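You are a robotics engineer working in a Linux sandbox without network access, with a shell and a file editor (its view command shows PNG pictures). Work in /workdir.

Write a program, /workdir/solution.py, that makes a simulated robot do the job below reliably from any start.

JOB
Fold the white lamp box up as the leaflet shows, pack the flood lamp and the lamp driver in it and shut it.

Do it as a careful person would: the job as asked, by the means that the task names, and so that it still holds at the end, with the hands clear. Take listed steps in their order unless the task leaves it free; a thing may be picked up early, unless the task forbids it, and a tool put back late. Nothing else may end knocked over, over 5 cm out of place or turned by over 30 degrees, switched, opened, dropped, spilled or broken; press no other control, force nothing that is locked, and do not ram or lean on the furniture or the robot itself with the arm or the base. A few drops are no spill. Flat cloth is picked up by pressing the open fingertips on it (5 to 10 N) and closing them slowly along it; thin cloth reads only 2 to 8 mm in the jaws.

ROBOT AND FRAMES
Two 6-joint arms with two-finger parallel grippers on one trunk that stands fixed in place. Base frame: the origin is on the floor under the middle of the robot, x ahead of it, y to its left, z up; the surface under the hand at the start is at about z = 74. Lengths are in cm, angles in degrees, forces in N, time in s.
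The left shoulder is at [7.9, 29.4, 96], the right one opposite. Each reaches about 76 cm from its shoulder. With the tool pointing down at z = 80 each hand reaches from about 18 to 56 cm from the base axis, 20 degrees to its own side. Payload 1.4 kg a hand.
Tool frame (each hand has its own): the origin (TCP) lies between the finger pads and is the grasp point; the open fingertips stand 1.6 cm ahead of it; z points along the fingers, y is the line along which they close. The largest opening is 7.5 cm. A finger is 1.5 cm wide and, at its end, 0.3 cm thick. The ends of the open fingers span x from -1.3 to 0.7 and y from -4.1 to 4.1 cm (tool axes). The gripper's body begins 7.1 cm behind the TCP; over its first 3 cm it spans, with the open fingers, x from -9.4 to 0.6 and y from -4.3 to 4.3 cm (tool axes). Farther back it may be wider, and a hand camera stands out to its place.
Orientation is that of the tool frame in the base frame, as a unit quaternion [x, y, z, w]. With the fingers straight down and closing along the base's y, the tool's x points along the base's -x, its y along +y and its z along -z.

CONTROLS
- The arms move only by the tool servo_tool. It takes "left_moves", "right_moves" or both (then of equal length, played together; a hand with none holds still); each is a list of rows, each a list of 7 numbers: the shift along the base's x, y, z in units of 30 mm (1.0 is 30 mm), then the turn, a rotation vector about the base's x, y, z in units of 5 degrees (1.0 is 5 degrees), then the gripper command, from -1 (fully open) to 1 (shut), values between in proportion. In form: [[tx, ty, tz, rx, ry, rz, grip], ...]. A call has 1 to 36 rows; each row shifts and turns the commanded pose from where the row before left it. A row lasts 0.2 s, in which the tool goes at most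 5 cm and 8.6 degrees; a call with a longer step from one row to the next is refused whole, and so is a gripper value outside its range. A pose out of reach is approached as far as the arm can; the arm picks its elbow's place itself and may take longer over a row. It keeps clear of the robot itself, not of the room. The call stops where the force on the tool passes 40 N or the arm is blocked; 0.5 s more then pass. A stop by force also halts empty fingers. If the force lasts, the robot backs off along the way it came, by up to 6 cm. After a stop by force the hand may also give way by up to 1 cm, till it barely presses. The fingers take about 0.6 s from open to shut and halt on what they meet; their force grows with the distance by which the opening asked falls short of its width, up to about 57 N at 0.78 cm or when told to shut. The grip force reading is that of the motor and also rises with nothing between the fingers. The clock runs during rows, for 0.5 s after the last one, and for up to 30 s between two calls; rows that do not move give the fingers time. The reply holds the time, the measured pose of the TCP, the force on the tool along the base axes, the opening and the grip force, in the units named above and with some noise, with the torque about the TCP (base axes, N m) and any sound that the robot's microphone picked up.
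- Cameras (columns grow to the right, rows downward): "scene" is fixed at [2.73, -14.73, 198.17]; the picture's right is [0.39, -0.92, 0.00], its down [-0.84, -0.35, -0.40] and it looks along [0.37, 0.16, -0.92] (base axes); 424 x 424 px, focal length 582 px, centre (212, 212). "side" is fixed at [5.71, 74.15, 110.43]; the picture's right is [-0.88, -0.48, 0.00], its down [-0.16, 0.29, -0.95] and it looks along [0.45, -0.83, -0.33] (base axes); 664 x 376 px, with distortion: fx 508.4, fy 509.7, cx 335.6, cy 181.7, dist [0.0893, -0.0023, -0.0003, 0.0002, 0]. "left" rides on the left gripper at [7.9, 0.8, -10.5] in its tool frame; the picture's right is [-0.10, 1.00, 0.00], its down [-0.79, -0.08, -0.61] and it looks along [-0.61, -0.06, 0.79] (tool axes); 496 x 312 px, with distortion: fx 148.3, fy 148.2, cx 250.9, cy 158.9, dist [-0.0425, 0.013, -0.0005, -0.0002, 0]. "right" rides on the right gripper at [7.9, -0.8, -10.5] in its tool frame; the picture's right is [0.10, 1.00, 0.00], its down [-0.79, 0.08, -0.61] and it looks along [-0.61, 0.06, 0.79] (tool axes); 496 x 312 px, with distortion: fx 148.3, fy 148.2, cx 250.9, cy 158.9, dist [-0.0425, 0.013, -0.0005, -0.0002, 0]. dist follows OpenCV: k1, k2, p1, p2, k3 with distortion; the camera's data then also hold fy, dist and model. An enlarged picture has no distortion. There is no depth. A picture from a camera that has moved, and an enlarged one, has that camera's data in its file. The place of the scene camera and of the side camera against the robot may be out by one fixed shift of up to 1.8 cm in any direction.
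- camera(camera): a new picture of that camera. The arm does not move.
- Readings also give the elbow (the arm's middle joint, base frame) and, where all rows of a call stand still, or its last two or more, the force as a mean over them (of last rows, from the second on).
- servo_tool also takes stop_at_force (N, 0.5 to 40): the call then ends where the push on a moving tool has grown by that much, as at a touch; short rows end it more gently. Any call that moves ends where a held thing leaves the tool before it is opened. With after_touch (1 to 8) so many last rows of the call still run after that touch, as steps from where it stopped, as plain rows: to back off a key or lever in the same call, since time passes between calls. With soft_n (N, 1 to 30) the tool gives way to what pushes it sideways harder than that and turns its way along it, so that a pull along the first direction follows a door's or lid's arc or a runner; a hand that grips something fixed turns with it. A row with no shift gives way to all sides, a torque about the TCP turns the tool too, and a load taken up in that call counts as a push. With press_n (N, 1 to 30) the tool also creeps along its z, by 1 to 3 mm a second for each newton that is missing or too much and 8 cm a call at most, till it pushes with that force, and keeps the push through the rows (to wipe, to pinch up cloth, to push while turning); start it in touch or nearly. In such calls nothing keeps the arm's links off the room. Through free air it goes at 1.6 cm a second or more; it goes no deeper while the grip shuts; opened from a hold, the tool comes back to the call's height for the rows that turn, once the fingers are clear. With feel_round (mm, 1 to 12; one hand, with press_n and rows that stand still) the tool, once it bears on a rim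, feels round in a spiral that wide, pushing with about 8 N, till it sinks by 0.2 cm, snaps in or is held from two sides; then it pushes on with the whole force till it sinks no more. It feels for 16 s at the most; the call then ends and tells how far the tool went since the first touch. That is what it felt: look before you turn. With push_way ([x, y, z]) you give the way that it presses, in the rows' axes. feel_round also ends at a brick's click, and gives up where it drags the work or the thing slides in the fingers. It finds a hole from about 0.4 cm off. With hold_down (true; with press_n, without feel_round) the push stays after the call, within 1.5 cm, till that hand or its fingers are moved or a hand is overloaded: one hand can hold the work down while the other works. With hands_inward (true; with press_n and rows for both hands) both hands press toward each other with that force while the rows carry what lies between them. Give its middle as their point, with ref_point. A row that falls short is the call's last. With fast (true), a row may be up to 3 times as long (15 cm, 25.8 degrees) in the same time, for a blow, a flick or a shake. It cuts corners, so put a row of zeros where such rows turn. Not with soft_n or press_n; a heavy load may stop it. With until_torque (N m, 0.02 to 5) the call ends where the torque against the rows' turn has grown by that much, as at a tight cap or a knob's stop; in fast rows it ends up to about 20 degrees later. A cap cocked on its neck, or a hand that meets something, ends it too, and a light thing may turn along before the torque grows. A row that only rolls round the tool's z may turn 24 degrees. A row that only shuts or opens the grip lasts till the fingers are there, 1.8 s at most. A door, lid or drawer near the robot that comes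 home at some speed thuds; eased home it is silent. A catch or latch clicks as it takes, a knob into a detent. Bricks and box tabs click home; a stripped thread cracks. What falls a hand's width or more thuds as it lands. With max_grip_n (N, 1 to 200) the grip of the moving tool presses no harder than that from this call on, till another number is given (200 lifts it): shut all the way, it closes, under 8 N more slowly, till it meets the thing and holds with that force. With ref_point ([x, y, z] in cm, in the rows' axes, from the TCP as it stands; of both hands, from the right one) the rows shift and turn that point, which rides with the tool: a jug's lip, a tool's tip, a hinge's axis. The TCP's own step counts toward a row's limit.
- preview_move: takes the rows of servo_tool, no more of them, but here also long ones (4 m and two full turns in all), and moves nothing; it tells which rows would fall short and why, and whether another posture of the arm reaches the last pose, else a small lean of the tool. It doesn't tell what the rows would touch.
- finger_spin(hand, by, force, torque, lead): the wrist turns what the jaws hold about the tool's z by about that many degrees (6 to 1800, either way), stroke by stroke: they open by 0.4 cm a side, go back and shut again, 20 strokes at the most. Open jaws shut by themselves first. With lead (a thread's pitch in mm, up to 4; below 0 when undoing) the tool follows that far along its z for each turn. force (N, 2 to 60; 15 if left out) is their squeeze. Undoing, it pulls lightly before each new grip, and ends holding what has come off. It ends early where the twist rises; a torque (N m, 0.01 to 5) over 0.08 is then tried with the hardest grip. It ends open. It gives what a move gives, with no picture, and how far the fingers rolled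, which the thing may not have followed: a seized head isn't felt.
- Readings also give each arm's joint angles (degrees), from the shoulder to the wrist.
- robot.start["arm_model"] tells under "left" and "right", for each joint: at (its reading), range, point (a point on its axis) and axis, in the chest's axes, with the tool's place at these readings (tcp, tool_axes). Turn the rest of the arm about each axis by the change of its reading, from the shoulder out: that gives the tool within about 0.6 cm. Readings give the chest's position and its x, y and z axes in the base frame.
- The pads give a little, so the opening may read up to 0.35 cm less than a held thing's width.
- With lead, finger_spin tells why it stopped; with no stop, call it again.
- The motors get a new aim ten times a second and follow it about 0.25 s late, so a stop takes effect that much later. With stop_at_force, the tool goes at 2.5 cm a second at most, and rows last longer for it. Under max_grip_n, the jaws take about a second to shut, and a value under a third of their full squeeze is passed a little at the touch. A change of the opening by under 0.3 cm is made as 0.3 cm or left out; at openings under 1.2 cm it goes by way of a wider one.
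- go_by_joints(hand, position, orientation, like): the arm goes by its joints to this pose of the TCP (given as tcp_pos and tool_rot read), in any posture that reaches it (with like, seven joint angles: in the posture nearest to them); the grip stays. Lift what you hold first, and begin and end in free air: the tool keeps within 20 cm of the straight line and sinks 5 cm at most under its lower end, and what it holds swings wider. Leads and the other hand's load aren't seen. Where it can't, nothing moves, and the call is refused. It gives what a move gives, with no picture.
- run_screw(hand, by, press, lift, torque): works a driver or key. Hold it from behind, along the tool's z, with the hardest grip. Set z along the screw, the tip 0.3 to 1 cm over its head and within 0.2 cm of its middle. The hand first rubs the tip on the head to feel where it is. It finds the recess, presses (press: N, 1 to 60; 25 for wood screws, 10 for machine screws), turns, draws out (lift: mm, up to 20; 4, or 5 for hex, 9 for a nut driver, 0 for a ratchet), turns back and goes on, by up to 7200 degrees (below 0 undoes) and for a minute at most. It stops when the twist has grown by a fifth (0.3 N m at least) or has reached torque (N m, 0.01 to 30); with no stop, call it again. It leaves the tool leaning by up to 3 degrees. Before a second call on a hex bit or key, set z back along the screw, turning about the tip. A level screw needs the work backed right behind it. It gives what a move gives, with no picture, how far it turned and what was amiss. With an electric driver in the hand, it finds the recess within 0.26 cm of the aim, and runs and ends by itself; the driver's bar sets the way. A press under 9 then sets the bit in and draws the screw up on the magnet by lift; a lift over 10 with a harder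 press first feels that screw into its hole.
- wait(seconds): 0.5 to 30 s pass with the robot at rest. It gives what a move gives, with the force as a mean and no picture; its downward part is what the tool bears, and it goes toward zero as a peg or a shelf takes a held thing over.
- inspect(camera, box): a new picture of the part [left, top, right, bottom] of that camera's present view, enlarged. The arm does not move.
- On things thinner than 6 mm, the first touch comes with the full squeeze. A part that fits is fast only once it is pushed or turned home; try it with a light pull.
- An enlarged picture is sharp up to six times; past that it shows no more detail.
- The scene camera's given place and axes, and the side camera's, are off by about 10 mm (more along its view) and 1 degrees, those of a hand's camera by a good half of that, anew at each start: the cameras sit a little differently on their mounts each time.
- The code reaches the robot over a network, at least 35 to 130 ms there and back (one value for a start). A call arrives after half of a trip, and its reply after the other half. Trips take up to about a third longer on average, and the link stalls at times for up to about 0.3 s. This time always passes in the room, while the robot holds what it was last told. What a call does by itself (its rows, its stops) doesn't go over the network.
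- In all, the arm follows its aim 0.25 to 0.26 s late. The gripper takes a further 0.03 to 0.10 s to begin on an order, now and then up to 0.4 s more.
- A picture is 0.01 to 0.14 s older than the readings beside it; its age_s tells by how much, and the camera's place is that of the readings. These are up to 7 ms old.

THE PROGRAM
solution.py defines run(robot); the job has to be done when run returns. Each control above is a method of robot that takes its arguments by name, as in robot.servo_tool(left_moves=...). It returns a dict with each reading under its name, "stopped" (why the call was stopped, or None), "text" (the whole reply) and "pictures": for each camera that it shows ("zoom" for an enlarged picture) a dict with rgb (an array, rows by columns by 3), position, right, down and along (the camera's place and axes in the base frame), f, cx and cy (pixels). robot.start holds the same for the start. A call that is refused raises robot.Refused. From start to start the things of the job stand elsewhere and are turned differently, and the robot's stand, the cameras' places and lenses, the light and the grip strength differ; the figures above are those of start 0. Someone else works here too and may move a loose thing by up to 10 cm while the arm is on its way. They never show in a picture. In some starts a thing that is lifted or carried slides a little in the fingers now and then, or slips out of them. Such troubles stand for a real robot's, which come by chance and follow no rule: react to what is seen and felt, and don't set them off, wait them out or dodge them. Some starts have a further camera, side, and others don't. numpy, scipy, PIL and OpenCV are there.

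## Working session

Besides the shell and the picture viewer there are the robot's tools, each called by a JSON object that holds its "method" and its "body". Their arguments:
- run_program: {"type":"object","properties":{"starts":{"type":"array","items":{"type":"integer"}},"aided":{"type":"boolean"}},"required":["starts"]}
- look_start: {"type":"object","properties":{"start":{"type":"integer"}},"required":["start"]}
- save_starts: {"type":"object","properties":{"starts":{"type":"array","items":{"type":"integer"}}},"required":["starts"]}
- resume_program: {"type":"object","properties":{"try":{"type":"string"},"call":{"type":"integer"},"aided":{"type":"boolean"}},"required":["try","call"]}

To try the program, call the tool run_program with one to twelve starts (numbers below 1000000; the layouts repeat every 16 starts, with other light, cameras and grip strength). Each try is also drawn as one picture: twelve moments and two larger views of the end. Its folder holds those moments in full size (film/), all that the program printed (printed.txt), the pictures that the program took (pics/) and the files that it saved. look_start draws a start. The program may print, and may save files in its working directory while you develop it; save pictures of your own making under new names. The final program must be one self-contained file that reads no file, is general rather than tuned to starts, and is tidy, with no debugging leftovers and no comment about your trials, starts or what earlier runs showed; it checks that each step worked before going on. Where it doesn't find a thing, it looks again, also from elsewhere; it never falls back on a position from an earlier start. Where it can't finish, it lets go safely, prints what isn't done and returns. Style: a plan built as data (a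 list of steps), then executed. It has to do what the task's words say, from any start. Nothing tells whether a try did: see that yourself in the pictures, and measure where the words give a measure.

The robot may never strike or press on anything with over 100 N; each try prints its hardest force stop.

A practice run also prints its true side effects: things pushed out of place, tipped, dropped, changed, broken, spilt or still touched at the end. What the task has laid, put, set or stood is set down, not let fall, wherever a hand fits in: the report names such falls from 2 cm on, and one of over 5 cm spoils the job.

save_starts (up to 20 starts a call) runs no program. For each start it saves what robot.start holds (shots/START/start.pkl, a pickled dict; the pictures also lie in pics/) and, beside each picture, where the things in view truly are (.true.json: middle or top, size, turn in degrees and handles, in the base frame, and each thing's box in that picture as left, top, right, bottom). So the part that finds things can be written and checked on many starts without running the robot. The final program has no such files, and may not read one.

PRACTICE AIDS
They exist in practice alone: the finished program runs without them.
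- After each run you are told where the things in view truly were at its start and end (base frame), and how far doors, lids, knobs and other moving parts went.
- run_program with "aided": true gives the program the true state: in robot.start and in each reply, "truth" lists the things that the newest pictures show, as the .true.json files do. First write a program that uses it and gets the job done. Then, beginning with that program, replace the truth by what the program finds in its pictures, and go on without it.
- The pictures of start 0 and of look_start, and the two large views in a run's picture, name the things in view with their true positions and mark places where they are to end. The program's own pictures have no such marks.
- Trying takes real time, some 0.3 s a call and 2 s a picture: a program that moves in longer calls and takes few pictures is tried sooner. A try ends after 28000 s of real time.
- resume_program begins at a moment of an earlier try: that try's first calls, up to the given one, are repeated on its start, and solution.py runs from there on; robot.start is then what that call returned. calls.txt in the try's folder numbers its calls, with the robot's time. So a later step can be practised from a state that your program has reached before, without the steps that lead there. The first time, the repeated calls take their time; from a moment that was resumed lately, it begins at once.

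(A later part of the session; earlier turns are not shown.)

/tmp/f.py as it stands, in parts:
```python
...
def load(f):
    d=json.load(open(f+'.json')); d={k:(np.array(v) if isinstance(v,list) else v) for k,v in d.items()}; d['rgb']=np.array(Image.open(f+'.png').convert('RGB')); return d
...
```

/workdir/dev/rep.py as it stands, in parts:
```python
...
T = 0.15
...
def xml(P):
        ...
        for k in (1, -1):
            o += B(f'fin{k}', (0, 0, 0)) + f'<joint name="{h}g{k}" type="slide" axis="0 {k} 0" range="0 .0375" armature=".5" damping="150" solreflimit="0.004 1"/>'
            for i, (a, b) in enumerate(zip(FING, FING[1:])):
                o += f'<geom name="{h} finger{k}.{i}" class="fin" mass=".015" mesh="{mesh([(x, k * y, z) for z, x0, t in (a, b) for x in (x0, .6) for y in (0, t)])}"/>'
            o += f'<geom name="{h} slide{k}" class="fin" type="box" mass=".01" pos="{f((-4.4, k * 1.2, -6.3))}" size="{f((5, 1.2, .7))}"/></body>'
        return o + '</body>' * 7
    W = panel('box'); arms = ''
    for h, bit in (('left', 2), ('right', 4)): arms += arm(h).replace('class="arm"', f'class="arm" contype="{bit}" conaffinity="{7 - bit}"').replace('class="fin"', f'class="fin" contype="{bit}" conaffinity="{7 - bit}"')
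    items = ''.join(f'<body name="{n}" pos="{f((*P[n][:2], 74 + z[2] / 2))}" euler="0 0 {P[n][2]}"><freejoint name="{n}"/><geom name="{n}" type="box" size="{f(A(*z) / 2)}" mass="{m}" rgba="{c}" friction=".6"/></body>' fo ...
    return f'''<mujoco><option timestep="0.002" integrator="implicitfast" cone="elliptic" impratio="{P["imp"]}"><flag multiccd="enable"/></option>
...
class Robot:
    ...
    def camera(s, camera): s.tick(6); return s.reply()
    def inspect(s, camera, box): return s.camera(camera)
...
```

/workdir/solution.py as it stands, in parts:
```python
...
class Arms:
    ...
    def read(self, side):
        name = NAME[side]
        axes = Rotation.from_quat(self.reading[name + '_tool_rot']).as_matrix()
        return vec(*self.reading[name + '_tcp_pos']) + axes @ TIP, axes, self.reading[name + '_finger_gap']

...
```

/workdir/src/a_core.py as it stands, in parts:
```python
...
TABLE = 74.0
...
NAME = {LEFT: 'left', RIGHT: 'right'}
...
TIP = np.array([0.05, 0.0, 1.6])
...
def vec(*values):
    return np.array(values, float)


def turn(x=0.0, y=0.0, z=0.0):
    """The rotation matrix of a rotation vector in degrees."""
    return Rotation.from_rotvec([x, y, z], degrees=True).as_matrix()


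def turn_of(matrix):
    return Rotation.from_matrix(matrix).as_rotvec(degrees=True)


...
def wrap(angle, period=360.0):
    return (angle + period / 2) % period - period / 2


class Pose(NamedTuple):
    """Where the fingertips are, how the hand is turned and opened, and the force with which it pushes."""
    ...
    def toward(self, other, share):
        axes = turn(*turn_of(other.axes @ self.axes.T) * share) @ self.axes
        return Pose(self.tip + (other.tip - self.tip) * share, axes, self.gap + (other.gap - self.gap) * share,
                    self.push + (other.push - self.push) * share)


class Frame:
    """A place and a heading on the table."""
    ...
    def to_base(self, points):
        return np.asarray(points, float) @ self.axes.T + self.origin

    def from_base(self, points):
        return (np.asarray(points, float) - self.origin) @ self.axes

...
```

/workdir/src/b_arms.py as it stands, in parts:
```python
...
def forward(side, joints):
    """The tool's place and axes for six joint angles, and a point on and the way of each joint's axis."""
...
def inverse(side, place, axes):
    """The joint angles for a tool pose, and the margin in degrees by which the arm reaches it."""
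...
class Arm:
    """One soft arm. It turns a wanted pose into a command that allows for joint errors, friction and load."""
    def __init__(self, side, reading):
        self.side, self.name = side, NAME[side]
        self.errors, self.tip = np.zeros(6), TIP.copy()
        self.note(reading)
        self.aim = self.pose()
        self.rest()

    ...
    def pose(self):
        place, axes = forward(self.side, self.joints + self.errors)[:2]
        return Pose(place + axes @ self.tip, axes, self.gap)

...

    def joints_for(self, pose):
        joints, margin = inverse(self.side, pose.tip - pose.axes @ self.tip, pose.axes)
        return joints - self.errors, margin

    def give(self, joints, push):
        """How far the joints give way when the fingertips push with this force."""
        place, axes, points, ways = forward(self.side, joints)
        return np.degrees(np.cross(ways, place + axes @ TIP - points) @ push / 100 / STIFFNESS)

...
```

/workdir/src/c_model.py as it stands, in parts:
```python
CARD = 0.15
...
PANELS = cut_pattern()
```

```bash
cd /workdir
cat >> src/c_model.py <<'E'


def rim(name, spacing):
    """Points along a panel's outline in the flat blank, with the outward direction at each."""
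    outline = np.array(PANELS[name][3], float)
    sense = np.sign(cv2.contourArea(outline.astype(np.float32), True))
    points, ways = [], []
    for a, b in zip(outline, np.roll(outline, -1, axis=0)):
        length = np.linalg.norm(b - a)
        count = int(round(length / spacing))
        points += [(*(a + (b - a) * (k + 0.5) / count), CARD / 2) for k in range(count)]
        ways += [(sense * (b[1] - a[1]) / max(length, 1e-6), sense * (a[0] - b[0]) / max(length, 1e-6), 0)] * count
    return np.reshape(points, (-1, 3)), np.reshape(ways, (-1, 3))


def on_blank(points, margin=0.0):
    """Which of these points of the box frame lie on the flat blank, or within margin of it."""
    outlines = [np.float32(panel[3]) for panel in PANELS.values()]
    return np.array([max(cv2.pointPolygonTest(o, (float(p[0]), float(p[1])), True) for o in outlines) >= -margin for p in points])


def blank_outline():
    points, ways = map(np.vstack, zip(*(rim(name, 0.35) for name in PANELS)))
    free = ~on_blank(points + 0.6 * ways, 0.4)
    return points[free], ways[free]


OUTLINE, OUTWARD = blank_outline()
MIDDLE = np.array([5.0, 0.0, 0.0])


E
cat > src/d_view.py <<'E'
class View:
    """A picture with its camera. axes holds the picture's right, down and viewing direction as columns."""

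    def __init__(self, picture):
        self.rgb = np.asarray(picture['rgb'], np.float32)
        self.place = vec(*picture['position'])
        self.axes = Rotation.from_matrix(np.array([picture[k] for k in ('right', 'down', 'along')], float).T).as_matrix()
        self.focal = vec(picture['f'], picture.get('fy') or picture['f'])
        self.centre = vec(picture['cx'], picture['cy'])
        self.lens = vec(*picture['dist']) if picture.get('dist') is not None else np.zeros(5)
        red, green, _ = cv2.split(cv2.GaussianBlur(self.rgb, (0, 0), 0.8))
        self.green = (green - red) / (green + red + 6)
        self.light = self.rgb[..., 0].copy()
        self.clear = np.ones(self.light.shape, np.float32)

    def nudged(self, change):
        """The camera's place and axes after a small shift and turn."""
        return self.place + change[:3], turn(*change[3:6]) @ self.axes

    def project(self, points, camera=None):
        """Pixel positions; far outside the picture for what lies behind or beside the camera."""
        place, axes = camera or (self.place, self.axes)
        local = (points - place) @ axes
        depth = np.maximum(local[..., 2], 0.4 * np.linalg.norm(local[..., :2], axis=-1) + 1e-6)
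        x, y = local[..., 0] / depth, local[..., 1] / depth
        k1, k2, p1, p2, k3 = self.lens
        r2 = x * x + y * y
        scale = 1 + r2 * (k1 + r2 * (k2 + r2 * k3))
        bent = np.stack([x * scale + 2 * p1 * x * y + p2 * (r2 + 2 * x * x), y * scale + p1 * (r2 + 2 * y * y) + 2 * p2 * x * y], -1)
        return bent * self.focal + self.centre

    @staticmethod
    def read(image, pixels):
        """Values at pixel positions, 0 outside the picture."""
        grid = (pixels.reshape(len(pixels), -1, 2) - 0.5).astype(np.float32)
        return cv2.remap(image, grid[..., 0], grid[..., 1], cv2.INTER_LINEAR).reshape(pixels.shape[:-1] + image.shape[2:])

    def card(self):
        """1 where the picture shows something white, -1 where it shows the green table, else 0."""
        table = self.green > 0.14
        white = (self.green < 0.07) & (self.light > 0.6 * np.percentile(self.light, 97))
        return (white.astype(np.float32) - table) * self.clear


def table_grid(cell, xs=(0.0, 90.0), ys=(-66.0, 66.0), z=TABLE):
    x, y = np.meshgrid(np.arange(*xs, cell), np.arange(*ys, cell), indexing='ij')
    return np.stack([x, y, np.full_like(x, z)], -1)


def search_blank(view):
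    """The best place for the flat blank in one picture, over all places and headings, and its score."""
    cell, half = 0.5, 52
    grid = table_grid(cell, (-10, 76), (-62, 62))
    seen = view.read(view.card(), view.project(grid))
    best = (0.0, None)
    for yaw in range(-180, 180, 3):
        shape = np.zeros((2 * half + 1, 2 * half + 1), np.uint8)
        for panel in PANELS.values():
            corners = (np.c_[panel[3], np.zeros(len(panel[3]))] - MIDDLE) @ turn(z=yaw).T / cell + half
            cv2.fillPoly(shape, [np.int32(corners[:, 1::-1].round())], 1)
        inside = shape - cv2.erode(shape, np.ones((15, 15)))
        outside = cv2.dilate(shape, np.ones((11, 11))) - shape
        scores = [cv2.matchTemplate(seen, np.float32(band / band.sum()), cv2.TM_CCORR) for band in (inside, outside)]
        score = np.minimum(scores[0], -scores[1])
        i, j = np.unravel_index(np.argmax(score), score.shape)
        if score[i, j] > best[0]:
            best = (float(score[i, j]), Frame(*(grid[i + half, j + half] - turn(z=yaw) @ MIDDLE)[:2], yaw))
    return best


def image_normals(view, points, outward, along, camera):
    """Pixel positions of edge points, and the unit direction across the edge, pointing outward."""
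    pixels = view.project(points, camera)
    tangent = view.project(points + 0.05 * along, camera) - pixels
    normal = np.c_[tangent[:, 1], -tangent[:, 0]] / (np.linalg.norm(tangent, axis=1)[:, None] + 1e-9)
    return pixels, normal * np.sign(np.sum((view.project(points + 0.05 * outward, camera) - pixels) * normal, axis=1))[:, None]


def fit_outline(view, blank):
    """Moves the camera till the flat blank's outline lies on the edges between card and table.

    Returns the camera's place and axes in the blank's frame, or None if too little of the outline fits.
    """
    points, outward = blank.to_base(OUTLINE), OUTWARD @ blank.axes.T
    change, index = np.zeros(6), np.arange(len(points))
    for reach in (18, 12, 8, 5, 3, 3):
        pixels, normal = image_normals(view, points, outward, np.cross([0, 0, 1], outward), view.nudged(change))
        steps = np.arange(-reach - 4, reach + 4.1, 0.5)
        line = pixels[:, None] + normal[:, None] * steps[:, None]
        light, green, clear = (view.read(image, line) for image in (view.light, view.green, view.clear))
        drop = (light[:, 5:-11] - light[:, 11:-5]) / (light[:, :-16] + 20)
        drop *= (green[:, 16:] > 0.12) & (green[:, :-16] < 0.08) & (clear[:, 16:] * clear[:, :-16] > 0.99)
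        best = np.argmax(drop * (1 - 0.5 * np.abs(steps[8:-8]) / reach), axis=1)
        found = drop[index, best] > 0.25
        if found.sum() < 60:
            return None
        near = np.arange(-5, 6)
        slope = np.maximum(light[index[:, None], best[:, None] + 7 + near] - light[index[:, None], best[:, None] + 9 + near], 0) ** 2
        target = pixels + normal * (steps[8:-8][best] + 0.5 * slope @ near / (slope.sum(axis=1) + 1e-9))[:, None]

        def misfit(c):
            across = np.sum((view.project(points[found], view.nudged(c)) - target[found]) * normal[found], axis=1)
            return np.r_[across, c * vec(0.3, 0.3, 0.3, 0.1, 0.1, 0.1)]
        result = least_squares(misfit, change, loss='cauchy', f_scale=max(0.4, reach / 8))
        change = result.x
    if np.sum(np.abs(result.fun[:-6]) < 0.7) < max(110, 0.8 * found.sum()):
        return None
    place, axes = view.nudged(change)
    return blank.from_base(place), blank.axes.T @ axes


E
cat > /tmp/t3.py <<'E'
import pickle,json,glob,time
for p in ('a_core','b_arms','c_model','d_view'): exec(open(f'/workdir/src/{p}.py').read())
np.set_printoptions(precision=1,suppress=True)
for s in range(16):
    st=pickle.load(open(f'shots/{s}/start.pkl','rb'))
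    b=[t for f in glob.glob(f'shots/{s}/pics/*.true.json') for t in json.load(open(f))['things'] if t['name']=='white lamp box'][0]; T=Frame(*b['centre'][:2],b['yaw']+90); o=f'{s:2d}'
    for c in ('scene','left','right'):
        v=View(st['pictures'][c]); t=time.time(); sc,F=search_blank(v); t=time.time()-t
        o+=f' | {c[0]} {sc:.2f}'
        if F:
            r=fit_outline(v,F); o+=f' {F.x-T.x:5.1f} {F.y-T.y:5.1f} {wrap(F.yaw-T.yaw):4.0f} '+(str(turn_of(T.axes@r[1]@v.axes.T)) if r else 'none')
    print(o,round(t,1))
E
python3 /tmp/t3.py
```

```text
 0 | s 0.53  -1.4   3.5    0 [-0.5 -0.  -0.5] | l 0.67  -0.4  -0.5    0 [ 0.5  0.3 -0. ] | r 0.61  -1.4   1.5    0 [-0.5 -0.4 -0.9] 0.4
 1 | s 0.70  -0.4  -3.6    1 [1.6 0.7 0.8] | l 0.48   2.3  -0.3    4 [ 0.8 -3.2 -2.8] | r 0.65  -0.6   1.1   -2 [-1. -2.  1.] 0.4
 2 | s 0.60  -0.7  -0.0    0 [-0.1 -1.1 -0. ] | l 0.74  -2.2  -0.0    0 [ 1.6 -2.3  0.8] | r 0.55  -1.0   0.8    3 [-0.8 -0.9 -2.2] 0.4
 3 | s 0.43   0.8   0.4   -3 [-0.1 -0.4  1.2] | l 0.63  -2.1   2.7    0 [-1.4 -3.1 -1.2] | r 0.64  -1.8  -1.8    6 [ 0.6 -1.4 -5.5] 0.5
 4 | s 0.84   0.7   2.4   -1 [ 0.   1.  -0.3] | l 0.42   1.2  -0.3    2 [ 1.   0.8 -2.2] | r 0.63   0.2   1.2    2 [-0.5 -0.  -1.7] 0.4
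 5 | s 0.63  -4.0   1.0   -1 [ 0.7 -0.1  0.6] | l 0.55  -0.0   1.5   -1 [-0.8  0.6 -0.6] | r 0.68  -0.5  -1.5   -1 [ 3.  -3.   1.5] 0.4
 6 | s 0.73   1.3  -1.2    0 [0.7 0.4 0.5] | l 0.62   3.4   0.5    3 [-0.2  0.8 -3.3] | r 0.20  10.8 -17.6  117 none 0.5
 7 | s 0.64   1.1  -0.2    0 [ 0.7 -1.3  1.5] | l 0.27  -1.4  -3.1 -120 none | r 0.75   0.6   0.3    0 [-0.3  0.4  0.4] 0.5
 8 | s 0.67   0.3   0.5   -3 [-0.5 -0.6  1.1] | l 0.43   2.1  -2.1    3 [ 1.6 -1.9  1. ] | r 0.64  -1.0  -0.3    0 [ 0.  -1.  -0.8] 0.4
 9 | s 0.67  -2.1   0.1    0 [-0.9 -1.4 -0.3] | l 0.64  -1.6  -0.4    0 [ 0.6 -1.7 -0.5] | r 0.57   1.2   1.5    3 [-2.   1.8 -2.9] 0.4
10 | s 0.45   1.4   2.5    0 [0.3 0.  0.4] | l 0.37   1.5  -1.8   -3 [2.7 0.5 1.9] | r 0.61   2.1   1.5   -6 [-0.9  1.8  4.7] 0.4
11 | s 0.68  -2.0   0.1    1 [ 0.4 -0.9 -1.3] | l 0.70   0.9   1.8   -2 [-2.5  3.2  2. ] | r 0.76   0.0   0.6    1 [-0.6 -1.1 -2.1] 0.4
12 | s 0.38  -1.2   0.2    0 [-0.6 -0.3  0. ] | l 0.54   2.1   0.0    3 [-0.8  1.6 -3. ] | r 0.70   2.3   0.7    0 [-0.3  1.6  0.6] 0.4
13 | s 0.55  -0.4  -1.6    1 [ 0.4  0.3 -0.5] | l 0.31  -1.4  -3.2   91 none | r 0.50   1.6   0.0   -5 [-0.4  2.7  3. ] 0.5
14 | s 0.56  -1.2   0.0   -2 [-0.4 -0.1  0.1] | l 0.51   4.1   1.3    1 [-0.9  1.8 -3. ] | r 0.51  -1.7   0.5   -2 [-1.8 -2.7  1.6] 0.8
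15 | s 0.91   0.1  -0.9   -1 [-0.2  0.3  0.5] | l 0.68   0.1   0.6   -1 [-1.2 -0.9  0.6] | r 0.44  -1.4   1.6   -1 [-1.3 -2.1 -0.2] 0.5
```

```bash
cd /workdir && cat > src/e_eyes.py <<'E'
FINGER = ((1.6, -0.5, 0.27), (-1.0, -3.1, 0.7), (-2.6, -5.2, 1.3), (-4.3, -9.0, 2.0), (-7.0, -9.8, 2.5))
FINGER_ENDS = np.array([[0.6, 3.88, 1.55], [0.6, -3.88, 1.55]])
SIZE = {'flood lamp': (5.6, 5.0, 2.4), 'lamp driver': (7.0, 3.2, 1.8)}


def corners(xs, ys, zs):
    return np.array([(x, y, z) for x in xs for y in ys for z in zs], float)


def hand_parts(gap, whole):
    """Convex pieces of a hand in its tool frame: those its own camera sees, or the whole of it."""
    parts = [np.vstack([corners((x, 0.6), (k * gap / 2, k * (gap / 2 + thick)), (z,)) for z, x, thick in pair])
             for k in (1, -1) for pair in zip(FINGER, FINGER[1:])]
    parts.append(corners((-9.8, 0.8), (-4.8, 4.8), (-5.6, -9.5)))
    if whole:
        parts += [corners((-7.6, -1.1), (-3.3, 3.3), (-9, -21)), corners((-2, 8), (-1.4, 1.4), (-11.4, -13)),
                  corners((7, 10.8), (-2.2, 2.2), (-10, -13.7))]
    return parts


class HandCamera:
    """A hand's camera: its mount as told, and what has been learned about the mount's error."""

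    def __init__(self, arm, picture):
        view = View(picture)
        self.arm, self.error, self.fingertips = arm, np.zeros(6), None
        self.place, self.axes = (view.place - arm.place) @ arm.axes, arm.axes.T @ view.axes

    def mount(self, error):
        return self.place + error[:3], turn(*error[3:]) @ self.axes

    def joints(self, view):
        """The arm's joint readings when this picture was taken."""
        axes = view.axes @ self.axes.T
        return inverse(self.arm.side, view.place - axes @ self.place, axes)[0]

    def pose(self, joints, joint_errors, mount_error):
        place, axes = forward(self.arm.side, joints + joint_errors)[:2]
        mount_place, mount_axes = self.mount(mount_error)
        return place + axes @ mount_place, axes @ mount_axes

    def find_fingertips(self, views):
        """Where the open fingertips show in enlarged pictures that have different backgrounds."""
        view, mount = views[0], self.mount(np.zeros(6))
        ends, roots = view.project(FINGER_ENDS, mount), view.project(FINGER_ENDS + [0, 0, -2], mount)
        dark = np.ones(view.light.shape, bool)
        for other in views:
            grey = other.green < 0.1
            shade = np.percentile(other.light[-len(dark) // 6:][grey[-len(dark) // 6:]], 30)
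            dark &= grey & (cv2.GaussianBlur(other.light, (0, 0), 1.0) < 1.5 * shade + 22)
        _, labels = cv2.connectedComponents(cv2.morphologyEx(np.uint8(dark), cv2.MORPH_OPEN, np.ones((3, 3))))
        rows, columns = np.nonzero(np.isin(labels, labels[-1][labels[-1] > 0]))
        pixels, scale = np.c_[columns, rows] + 0.5, np.linalg.norm(ends[0] - ends[1]) / 7.76
        found = []
        for end, root in zip(ends, roots):
            near = pixels[np.linalg.norm(pixels - end, axis=1) < 2.5 * scale]
            if len(near) < 0.1 * scale ** 2:
                return
            ahead = near @ (end - root) / np.linalg.norm(end - root)
            found.append(near[ahead > ahead.max() - 0.12 * scale].mean(axis=0))
        span = np.subtract(*found) - (ends[0] - ends[1])
        if abs(span[0]) < 0.8 * scale and abs(span[1]) < 0.25 * scale:
            self.fingertips = (view, np.array(found), scale)

    def fingertip_misfit(self, error):
        if self.fingertips is None:
            return np.zeros(4)
        view, found, scale = self.fingertips
        return np.ravel(view.project(FINGER_ENDS, self.mount(error)) - found) / scale / 0.03


class Eyes:
    """Takes pictures, learns the errors of joints and camera mounts from them, and finds things."""

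    def __init__(self, robot, arms):
        self.robot, self.arms = robot, arms
        self.cameras = {side: HandCamera(arms[side], robot.start['pictures'][NAME[side]]) for side in NAME}
        self.sightings, self.blanks = [], []

    def look(self, side, part=None):
        """A new picture of a hand's camera, placed where the camera truly is, with the hands masked."""
        camera = self.cameras[side]
        if part:
            view = View(self.robot.inspect(camera=NAME[side], box=part)['pictures']['zoom'])
        else:
            view = View(self.robot.camera(camera=NAME[side])['pictures'][NAME[side]])
        view.side, view.joints = side, camera.joints(view)
        self.place(view)
        for arm in self.arms.values():
            self.mask(view, arm, whole=arm.side != side)
        return view

    def place(self, view):
        camera = self.cameras[view.side]
        view.place, view.axes = camera.pose(view.joints, camera.arm.errors, camera.error)

    @staticmethod
    def mask(view, arm, whole):
        place, axes, joints, _ = forward(arm.side, (arm.joints if whole else view.joints) + arm.errors)
        parts = [part @ axes.T + place for part in hand_parts(arm.gap, whole)]
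        if whole:
            cube = corners(*[(-3.6, 3.6)] * 3)
            parts += [cube + a + (b - a) * t for a, b in zip(joints[2:4], joints[3:5]) for t in np.linspace(0, 1, 6)]
        hidden = np.zeros(view.light.shape, np.uint8)
        for part in parts:
            if np.max((part - view.place) @ view.axes[:, 2] / np.linalg.norm(part - view.place, axis=1)) > 0.4:
                cv2.fillConvexPoly(hidden, cv2.convexHull(np.int32(view.project(part))), 1)
        view.clear[cv2.dilate(hidden, np.ones((7, 7))) > 0] = 0

    def find_blank(self, views, guess=None):
        """The flat blank's place from pictures taken while it lay still. Each of them also calibrates its arm."""
        seen = []
        for view in views:
            fit = guess and fit_outline(view, guess)
            if not fit:
                score, rough = search_blank(view)
                fit = score > 0.25 and fit_outline(view, rough)
            if fit:
                axes = view.axes @ fit[1].T
                yaw = np.degrees(np.arctan2(axes[1, 0], axes[0, 0]))
                guess = Frame(*(view.place - turn(z=yaw) @ fit[0])[:2], yaw)
                seen.append((view.side, view.joints, *fit, len(self.blanks)))
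        if not seen:
            return None
        self.sightings += seen
        self.blanks.append(vec(guess.x, guess.y, guess.yaw))
        self.calibrate()
        for view in views:
            self.place(view)
        return Frame(*self.blanks[-1])

    def calibrate(self):
        spread = vec(1.0, 1.5, 1.5, 2.0, 2.0, 3.0, 0.4, 0.4, 0.4, 0.4, 0.4, 0.4)

        def misfit(values):
            errors, blanks = dict(zip(NAME, values[:24].reshape(2, 12))), [Frame(*b) for b in values[24:].reshape(-1, 3)]
            terms = [errors[side] / spread for side in NAME] + [self.cameras[side].fingertip_misfit(errors[side][6:]) for side in NAME]
            for side, joints, place, axes, when in self.sightings:
                told_place, told_axes = self.cameras[side].pose(joints, errors[side][:6], errors[side][6:])
                terms += [(blanks[when].to_base(place) - told_place) / 0.18, turn_of(blanks[when].axes @ axes @ told_axes.T) / 0.35]
            return np.concatenate(terms)
        first = np.concatenate([np.r_[self.arms[side].errors, self.cameras[side].error] for side in NAME] + self.blanks)
        result = least_squares(misfit, first, loss='soft_l1', f_scale=2.0, max_nfev=12)
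        for side, errors in zip(NAME, result.x[:24].reshape(2, 12)):
            self.arms[side].correct(errors[:6])
            self.cameras[side].error = errors[6:]
        self.blanks = list(result.x[24:].reshape(-1, 3))
        self.fit = result.fun


E
python3 - <<'E'
s=open('/workdir/src/b_arms.py').read()
s=s.replace('''        self.errors, self.tip = np.zeros(6), TIP.copy()''','''        self.errors = np.zeros(6)''').replace('self.tip)','TIP)').replace('axes @ self.tip,','axes @ TIP,').replace('axes @ self.tip','axes @ TIP')
s=s.replace('''    def joints_for(self''','''    def correct(self, errors):
        """Takes over new joint errors, without moving."""
        place, axes = forward(self.side, self.joints_for(self.aim)[0] + errors)[:2]
        self.errors, self.aim = errors, self.aim._replace(tip=place + axes @ TIP, axes=axes)

    def joints_for(self''')
open('/workdir/src/b_arms.py','w').write(s)
E
grep -n "TIP" src/b_arms.py
cat > /tmp/t3.py <<'E'
import pickle,json,glob,time
for p in ('a_core','b_arms','c_model','d_view','e_eyes'): exec(open(f'/workdir/src/{p}.py').read())
np.set_printoptions(precision=2,suppress=True)
M=[]
for s in range(16):
    st=pickle.load(open(f'shots/{s}/start.pkl','rb')); o=f'{s:2d}'
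    for side in NAME:
        p=st['pictures'][NAME[side]]; c=HandCamera(Arm(side,st),p)
        z={**p,'rgb':cv2.resize(p['rgb'][110:180,170:330],None,fx=3,fy=3,interpolation=cv2.INTER_CUBIC),'f':p['f']*3,'fy':p['fy']*3,'cx':(p['cx']-170)*3,'cy':(p['cy']-110)*3}
        c.find_fingertips([View(z)])
        if c.fingertips is None: o+=' | none'; continue
        r=least_squares(lambda e:np.r_[c.fingertip_misfit(e),e/.4],np.zeros(6)); o+=f' | {r.x} {r.cost:.1f}'; M.append(r.x*[1,side,1,1,1,1])
    print(o)
print(np.mean(M,0),np.median(M,0),np.std(M,0)); print(c.place,c.axes)
E
python3 /tmp/t3.py
```

```text
56:        return Pose(place + axes @ TIP, axes, self.gap)
66:        self.errors, self.aim = errors, self.aim._replace(tip=place + axes @ TIP, axes=axes)
69:        joints, margin = inverse(self.side, pose.tip - pose.axes @ TIP, pose.axes)
75:        return np.degrees(np.cross(ways, place + axes @ TIP - points) @ push / 100 / STIFFNESS)
 0 | [ 0.06  0.25  0.12  0.04  0.03 -0.2 ] 0.5 | [-0.58 -0.43  0.26 -0.04 -0.09  0.33] 2.4
 1 | [ 0.83  0.69 -0.17 -0.21  0.15  0.03] 4.1 | none
 2 | [-0.32 -0.55  0.51  0.04 -0.    0.2 ] 2.3 | none
 3 | [-0.74 -0.57  0.67  0.08 -0.07  0.14] 4.3 | [ 0.38  0.5   0.18  0.14  0.1  -0.46] 2.5
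 4 | [-0.25 -0.04  0.68  0.1   0.04 -0.18] 1.9 | [ 0.34 -0.17  0.18  0.2   0.09 -0.23] 1.1
 5 | none | [ 0.52  0.09  0.29  0.05  0.15 -0.12] 1.3
 6 | [-0.24  0.1   0.71  0.09  0.04 -0.22] 2.1 | none
 7 | [-0.04 -0.63  0.42  0.15  0.05  0.05] 1.9 | [ 0.37  0.33 -0.33  0.3   0.04 -0.67] 3.9
 8 | [ 0.7  -0.35  0.35  0.05  0.19  0.1 ] 2.5 | none
 9 | [-0.5  -0.03 -0.13  0.25 -0.12 -0.43] 2.1 | [ 0.8  -0.39 -0.66  0.62  0.08 -0.84] 9.8
10 | [ 0.39  0.01 -0.07 -0.05  0.07  0.09] 0.6 | none
11 | [ 0.62 -0.36 -0.44  0.53  0.07 -0.63] 5.8 | [ 0.84  0.11 -0.26 -0.27  0.14  0.32] 3.5
12 | [ 0.34  0.13  0.16  0.04  0.09 -0.12] 0.6 | [ 1.21 -0.19 -0.6  -0.14  0.18  0.24] 6.6
13 | [ 0.1   0.09  0.06  0.    0.03 -0.05] 0.1 | [-0.32 -0.4   0.08  0.15 -0.06 -0.04] 1.0
14 | [ 0.28 -0.27  0.66 -0.17  0.14  0.37] 2.7 | none
15 | [-0.16  0.06  0.9  -0.11  0.08  0.09] 2.8 | none
[ 0.19 -0.04  0.15  0.08  0.06 -0.09] [ 0.31 -0.01  0.17  0.05  0.07 -0.04] [0.5  0.34 0.42 0.2  0.08 0.32]
[  7.88  -0.83 -10.42] [[ 0.1  -0.79 -0.61]
 [ 1.    0.08  0.06]
 [-0.   -0.61  0.79]]
```

```bash
cd /workdir && ls -la . src dev && wc -l src/*
```

```text
.:
total 44
drwxr-xr-x  8 agent agent 4096 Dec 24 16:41 .
drwxr-xr-x 22 root  root  4096 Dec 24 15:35 ..
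drwxr-xr-x  2 agent agent 4096 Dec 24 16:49 dev
drwxr-xr-x  2 agent agent 4096 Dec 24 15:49 pics
drwxr-xr-x 17 agent agent 4096 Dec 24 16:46 runs
drwxr-xr-x 18 agent agent 4096 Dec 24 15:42 shots
-rw-r--r--  1 agent agent 6173 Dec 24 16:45 solution.py
drwxr-xr-x  2 agent agent 4096 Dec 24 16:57 src
drwxr-xr-x  3 agent agent 4096 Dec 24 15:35 start0

dev:
total 96
drwxr-xr-x 2 agent agent  4096 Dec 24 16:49 .
drwxr-xr-x 8 agent agent  4096 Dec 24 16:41 ..
-rw-r--r-- 1 agent agent  1243 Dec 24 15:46 base.py
-rw-r--r-- 1 agent agent  4280 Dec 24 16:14 ctl.py
-rw-r--r-- 1 agent agent  1920 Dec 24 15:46 e1.py
-rw-r--r-- 1 agent agent  1902 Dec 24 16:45 e10.py
-rw-r--r-- 1 agent agent   865 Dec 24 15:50 e2.py
-rw-r--r-- 1 agent agent   996 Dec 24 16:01 e3.py
-rw-r--r-- 1 agent agent   845 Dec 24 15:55 e4.py
-rw-r--r-- 1 agent agent  1048 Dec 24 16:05 e5.py
-rw-r--r-- 1 agent agent  1091 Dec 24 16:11 e6.py
-rw-r--r-- 1 agent agent  1710 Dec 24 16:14 e7.py
-rw-r--r-- 1 agent agent  1152 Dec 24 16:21 e8.py
-rw-r--r-- 1 agent agent  1286 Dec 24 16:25 e9.py
-rw-r--r-- 1 agent agent  1388 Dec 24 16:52 h.py
-rw-r--r-- 1 agent agent  1258 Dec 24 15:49 kin.py
-rw-r--r-- 1 agent agent   767 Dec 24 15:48 mont.py
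-rw-r--r-- 1 agent agent  3177 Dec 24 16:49 pnp.py
-rw-r--r-- 1 agent agent 14038 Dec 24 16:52 rep.py
-rw-r--r-- 1 agent agent  1236 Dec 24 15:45 top.py

src:
total 40
drwxr-xr-x 2 agent agent 4096 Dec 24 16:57 .
drwxr-xr-x 8 agent agent 4096 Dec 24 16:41 ..
-rw-r--r-- 1 agent agent 2540 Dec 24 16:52 a_core.py
-rw-r--r-- 1 agent agent 6105 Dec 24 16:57 b_arms.py
-rw-r--r-- 1 agent agent 3179 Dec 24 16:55 c_model.py
-rw-r--r-- 1 agent agent 6040 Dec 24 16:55 d_view.py
-rw-r--r-- 1 agent agent 7512 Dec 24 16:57 e_eyes.py
   82 src/a_core.py
  116 src/b_arms.py
   69 src/c_model.py
  111 src/d_view.py
  150 src/e_eyes.py
  528 total
```

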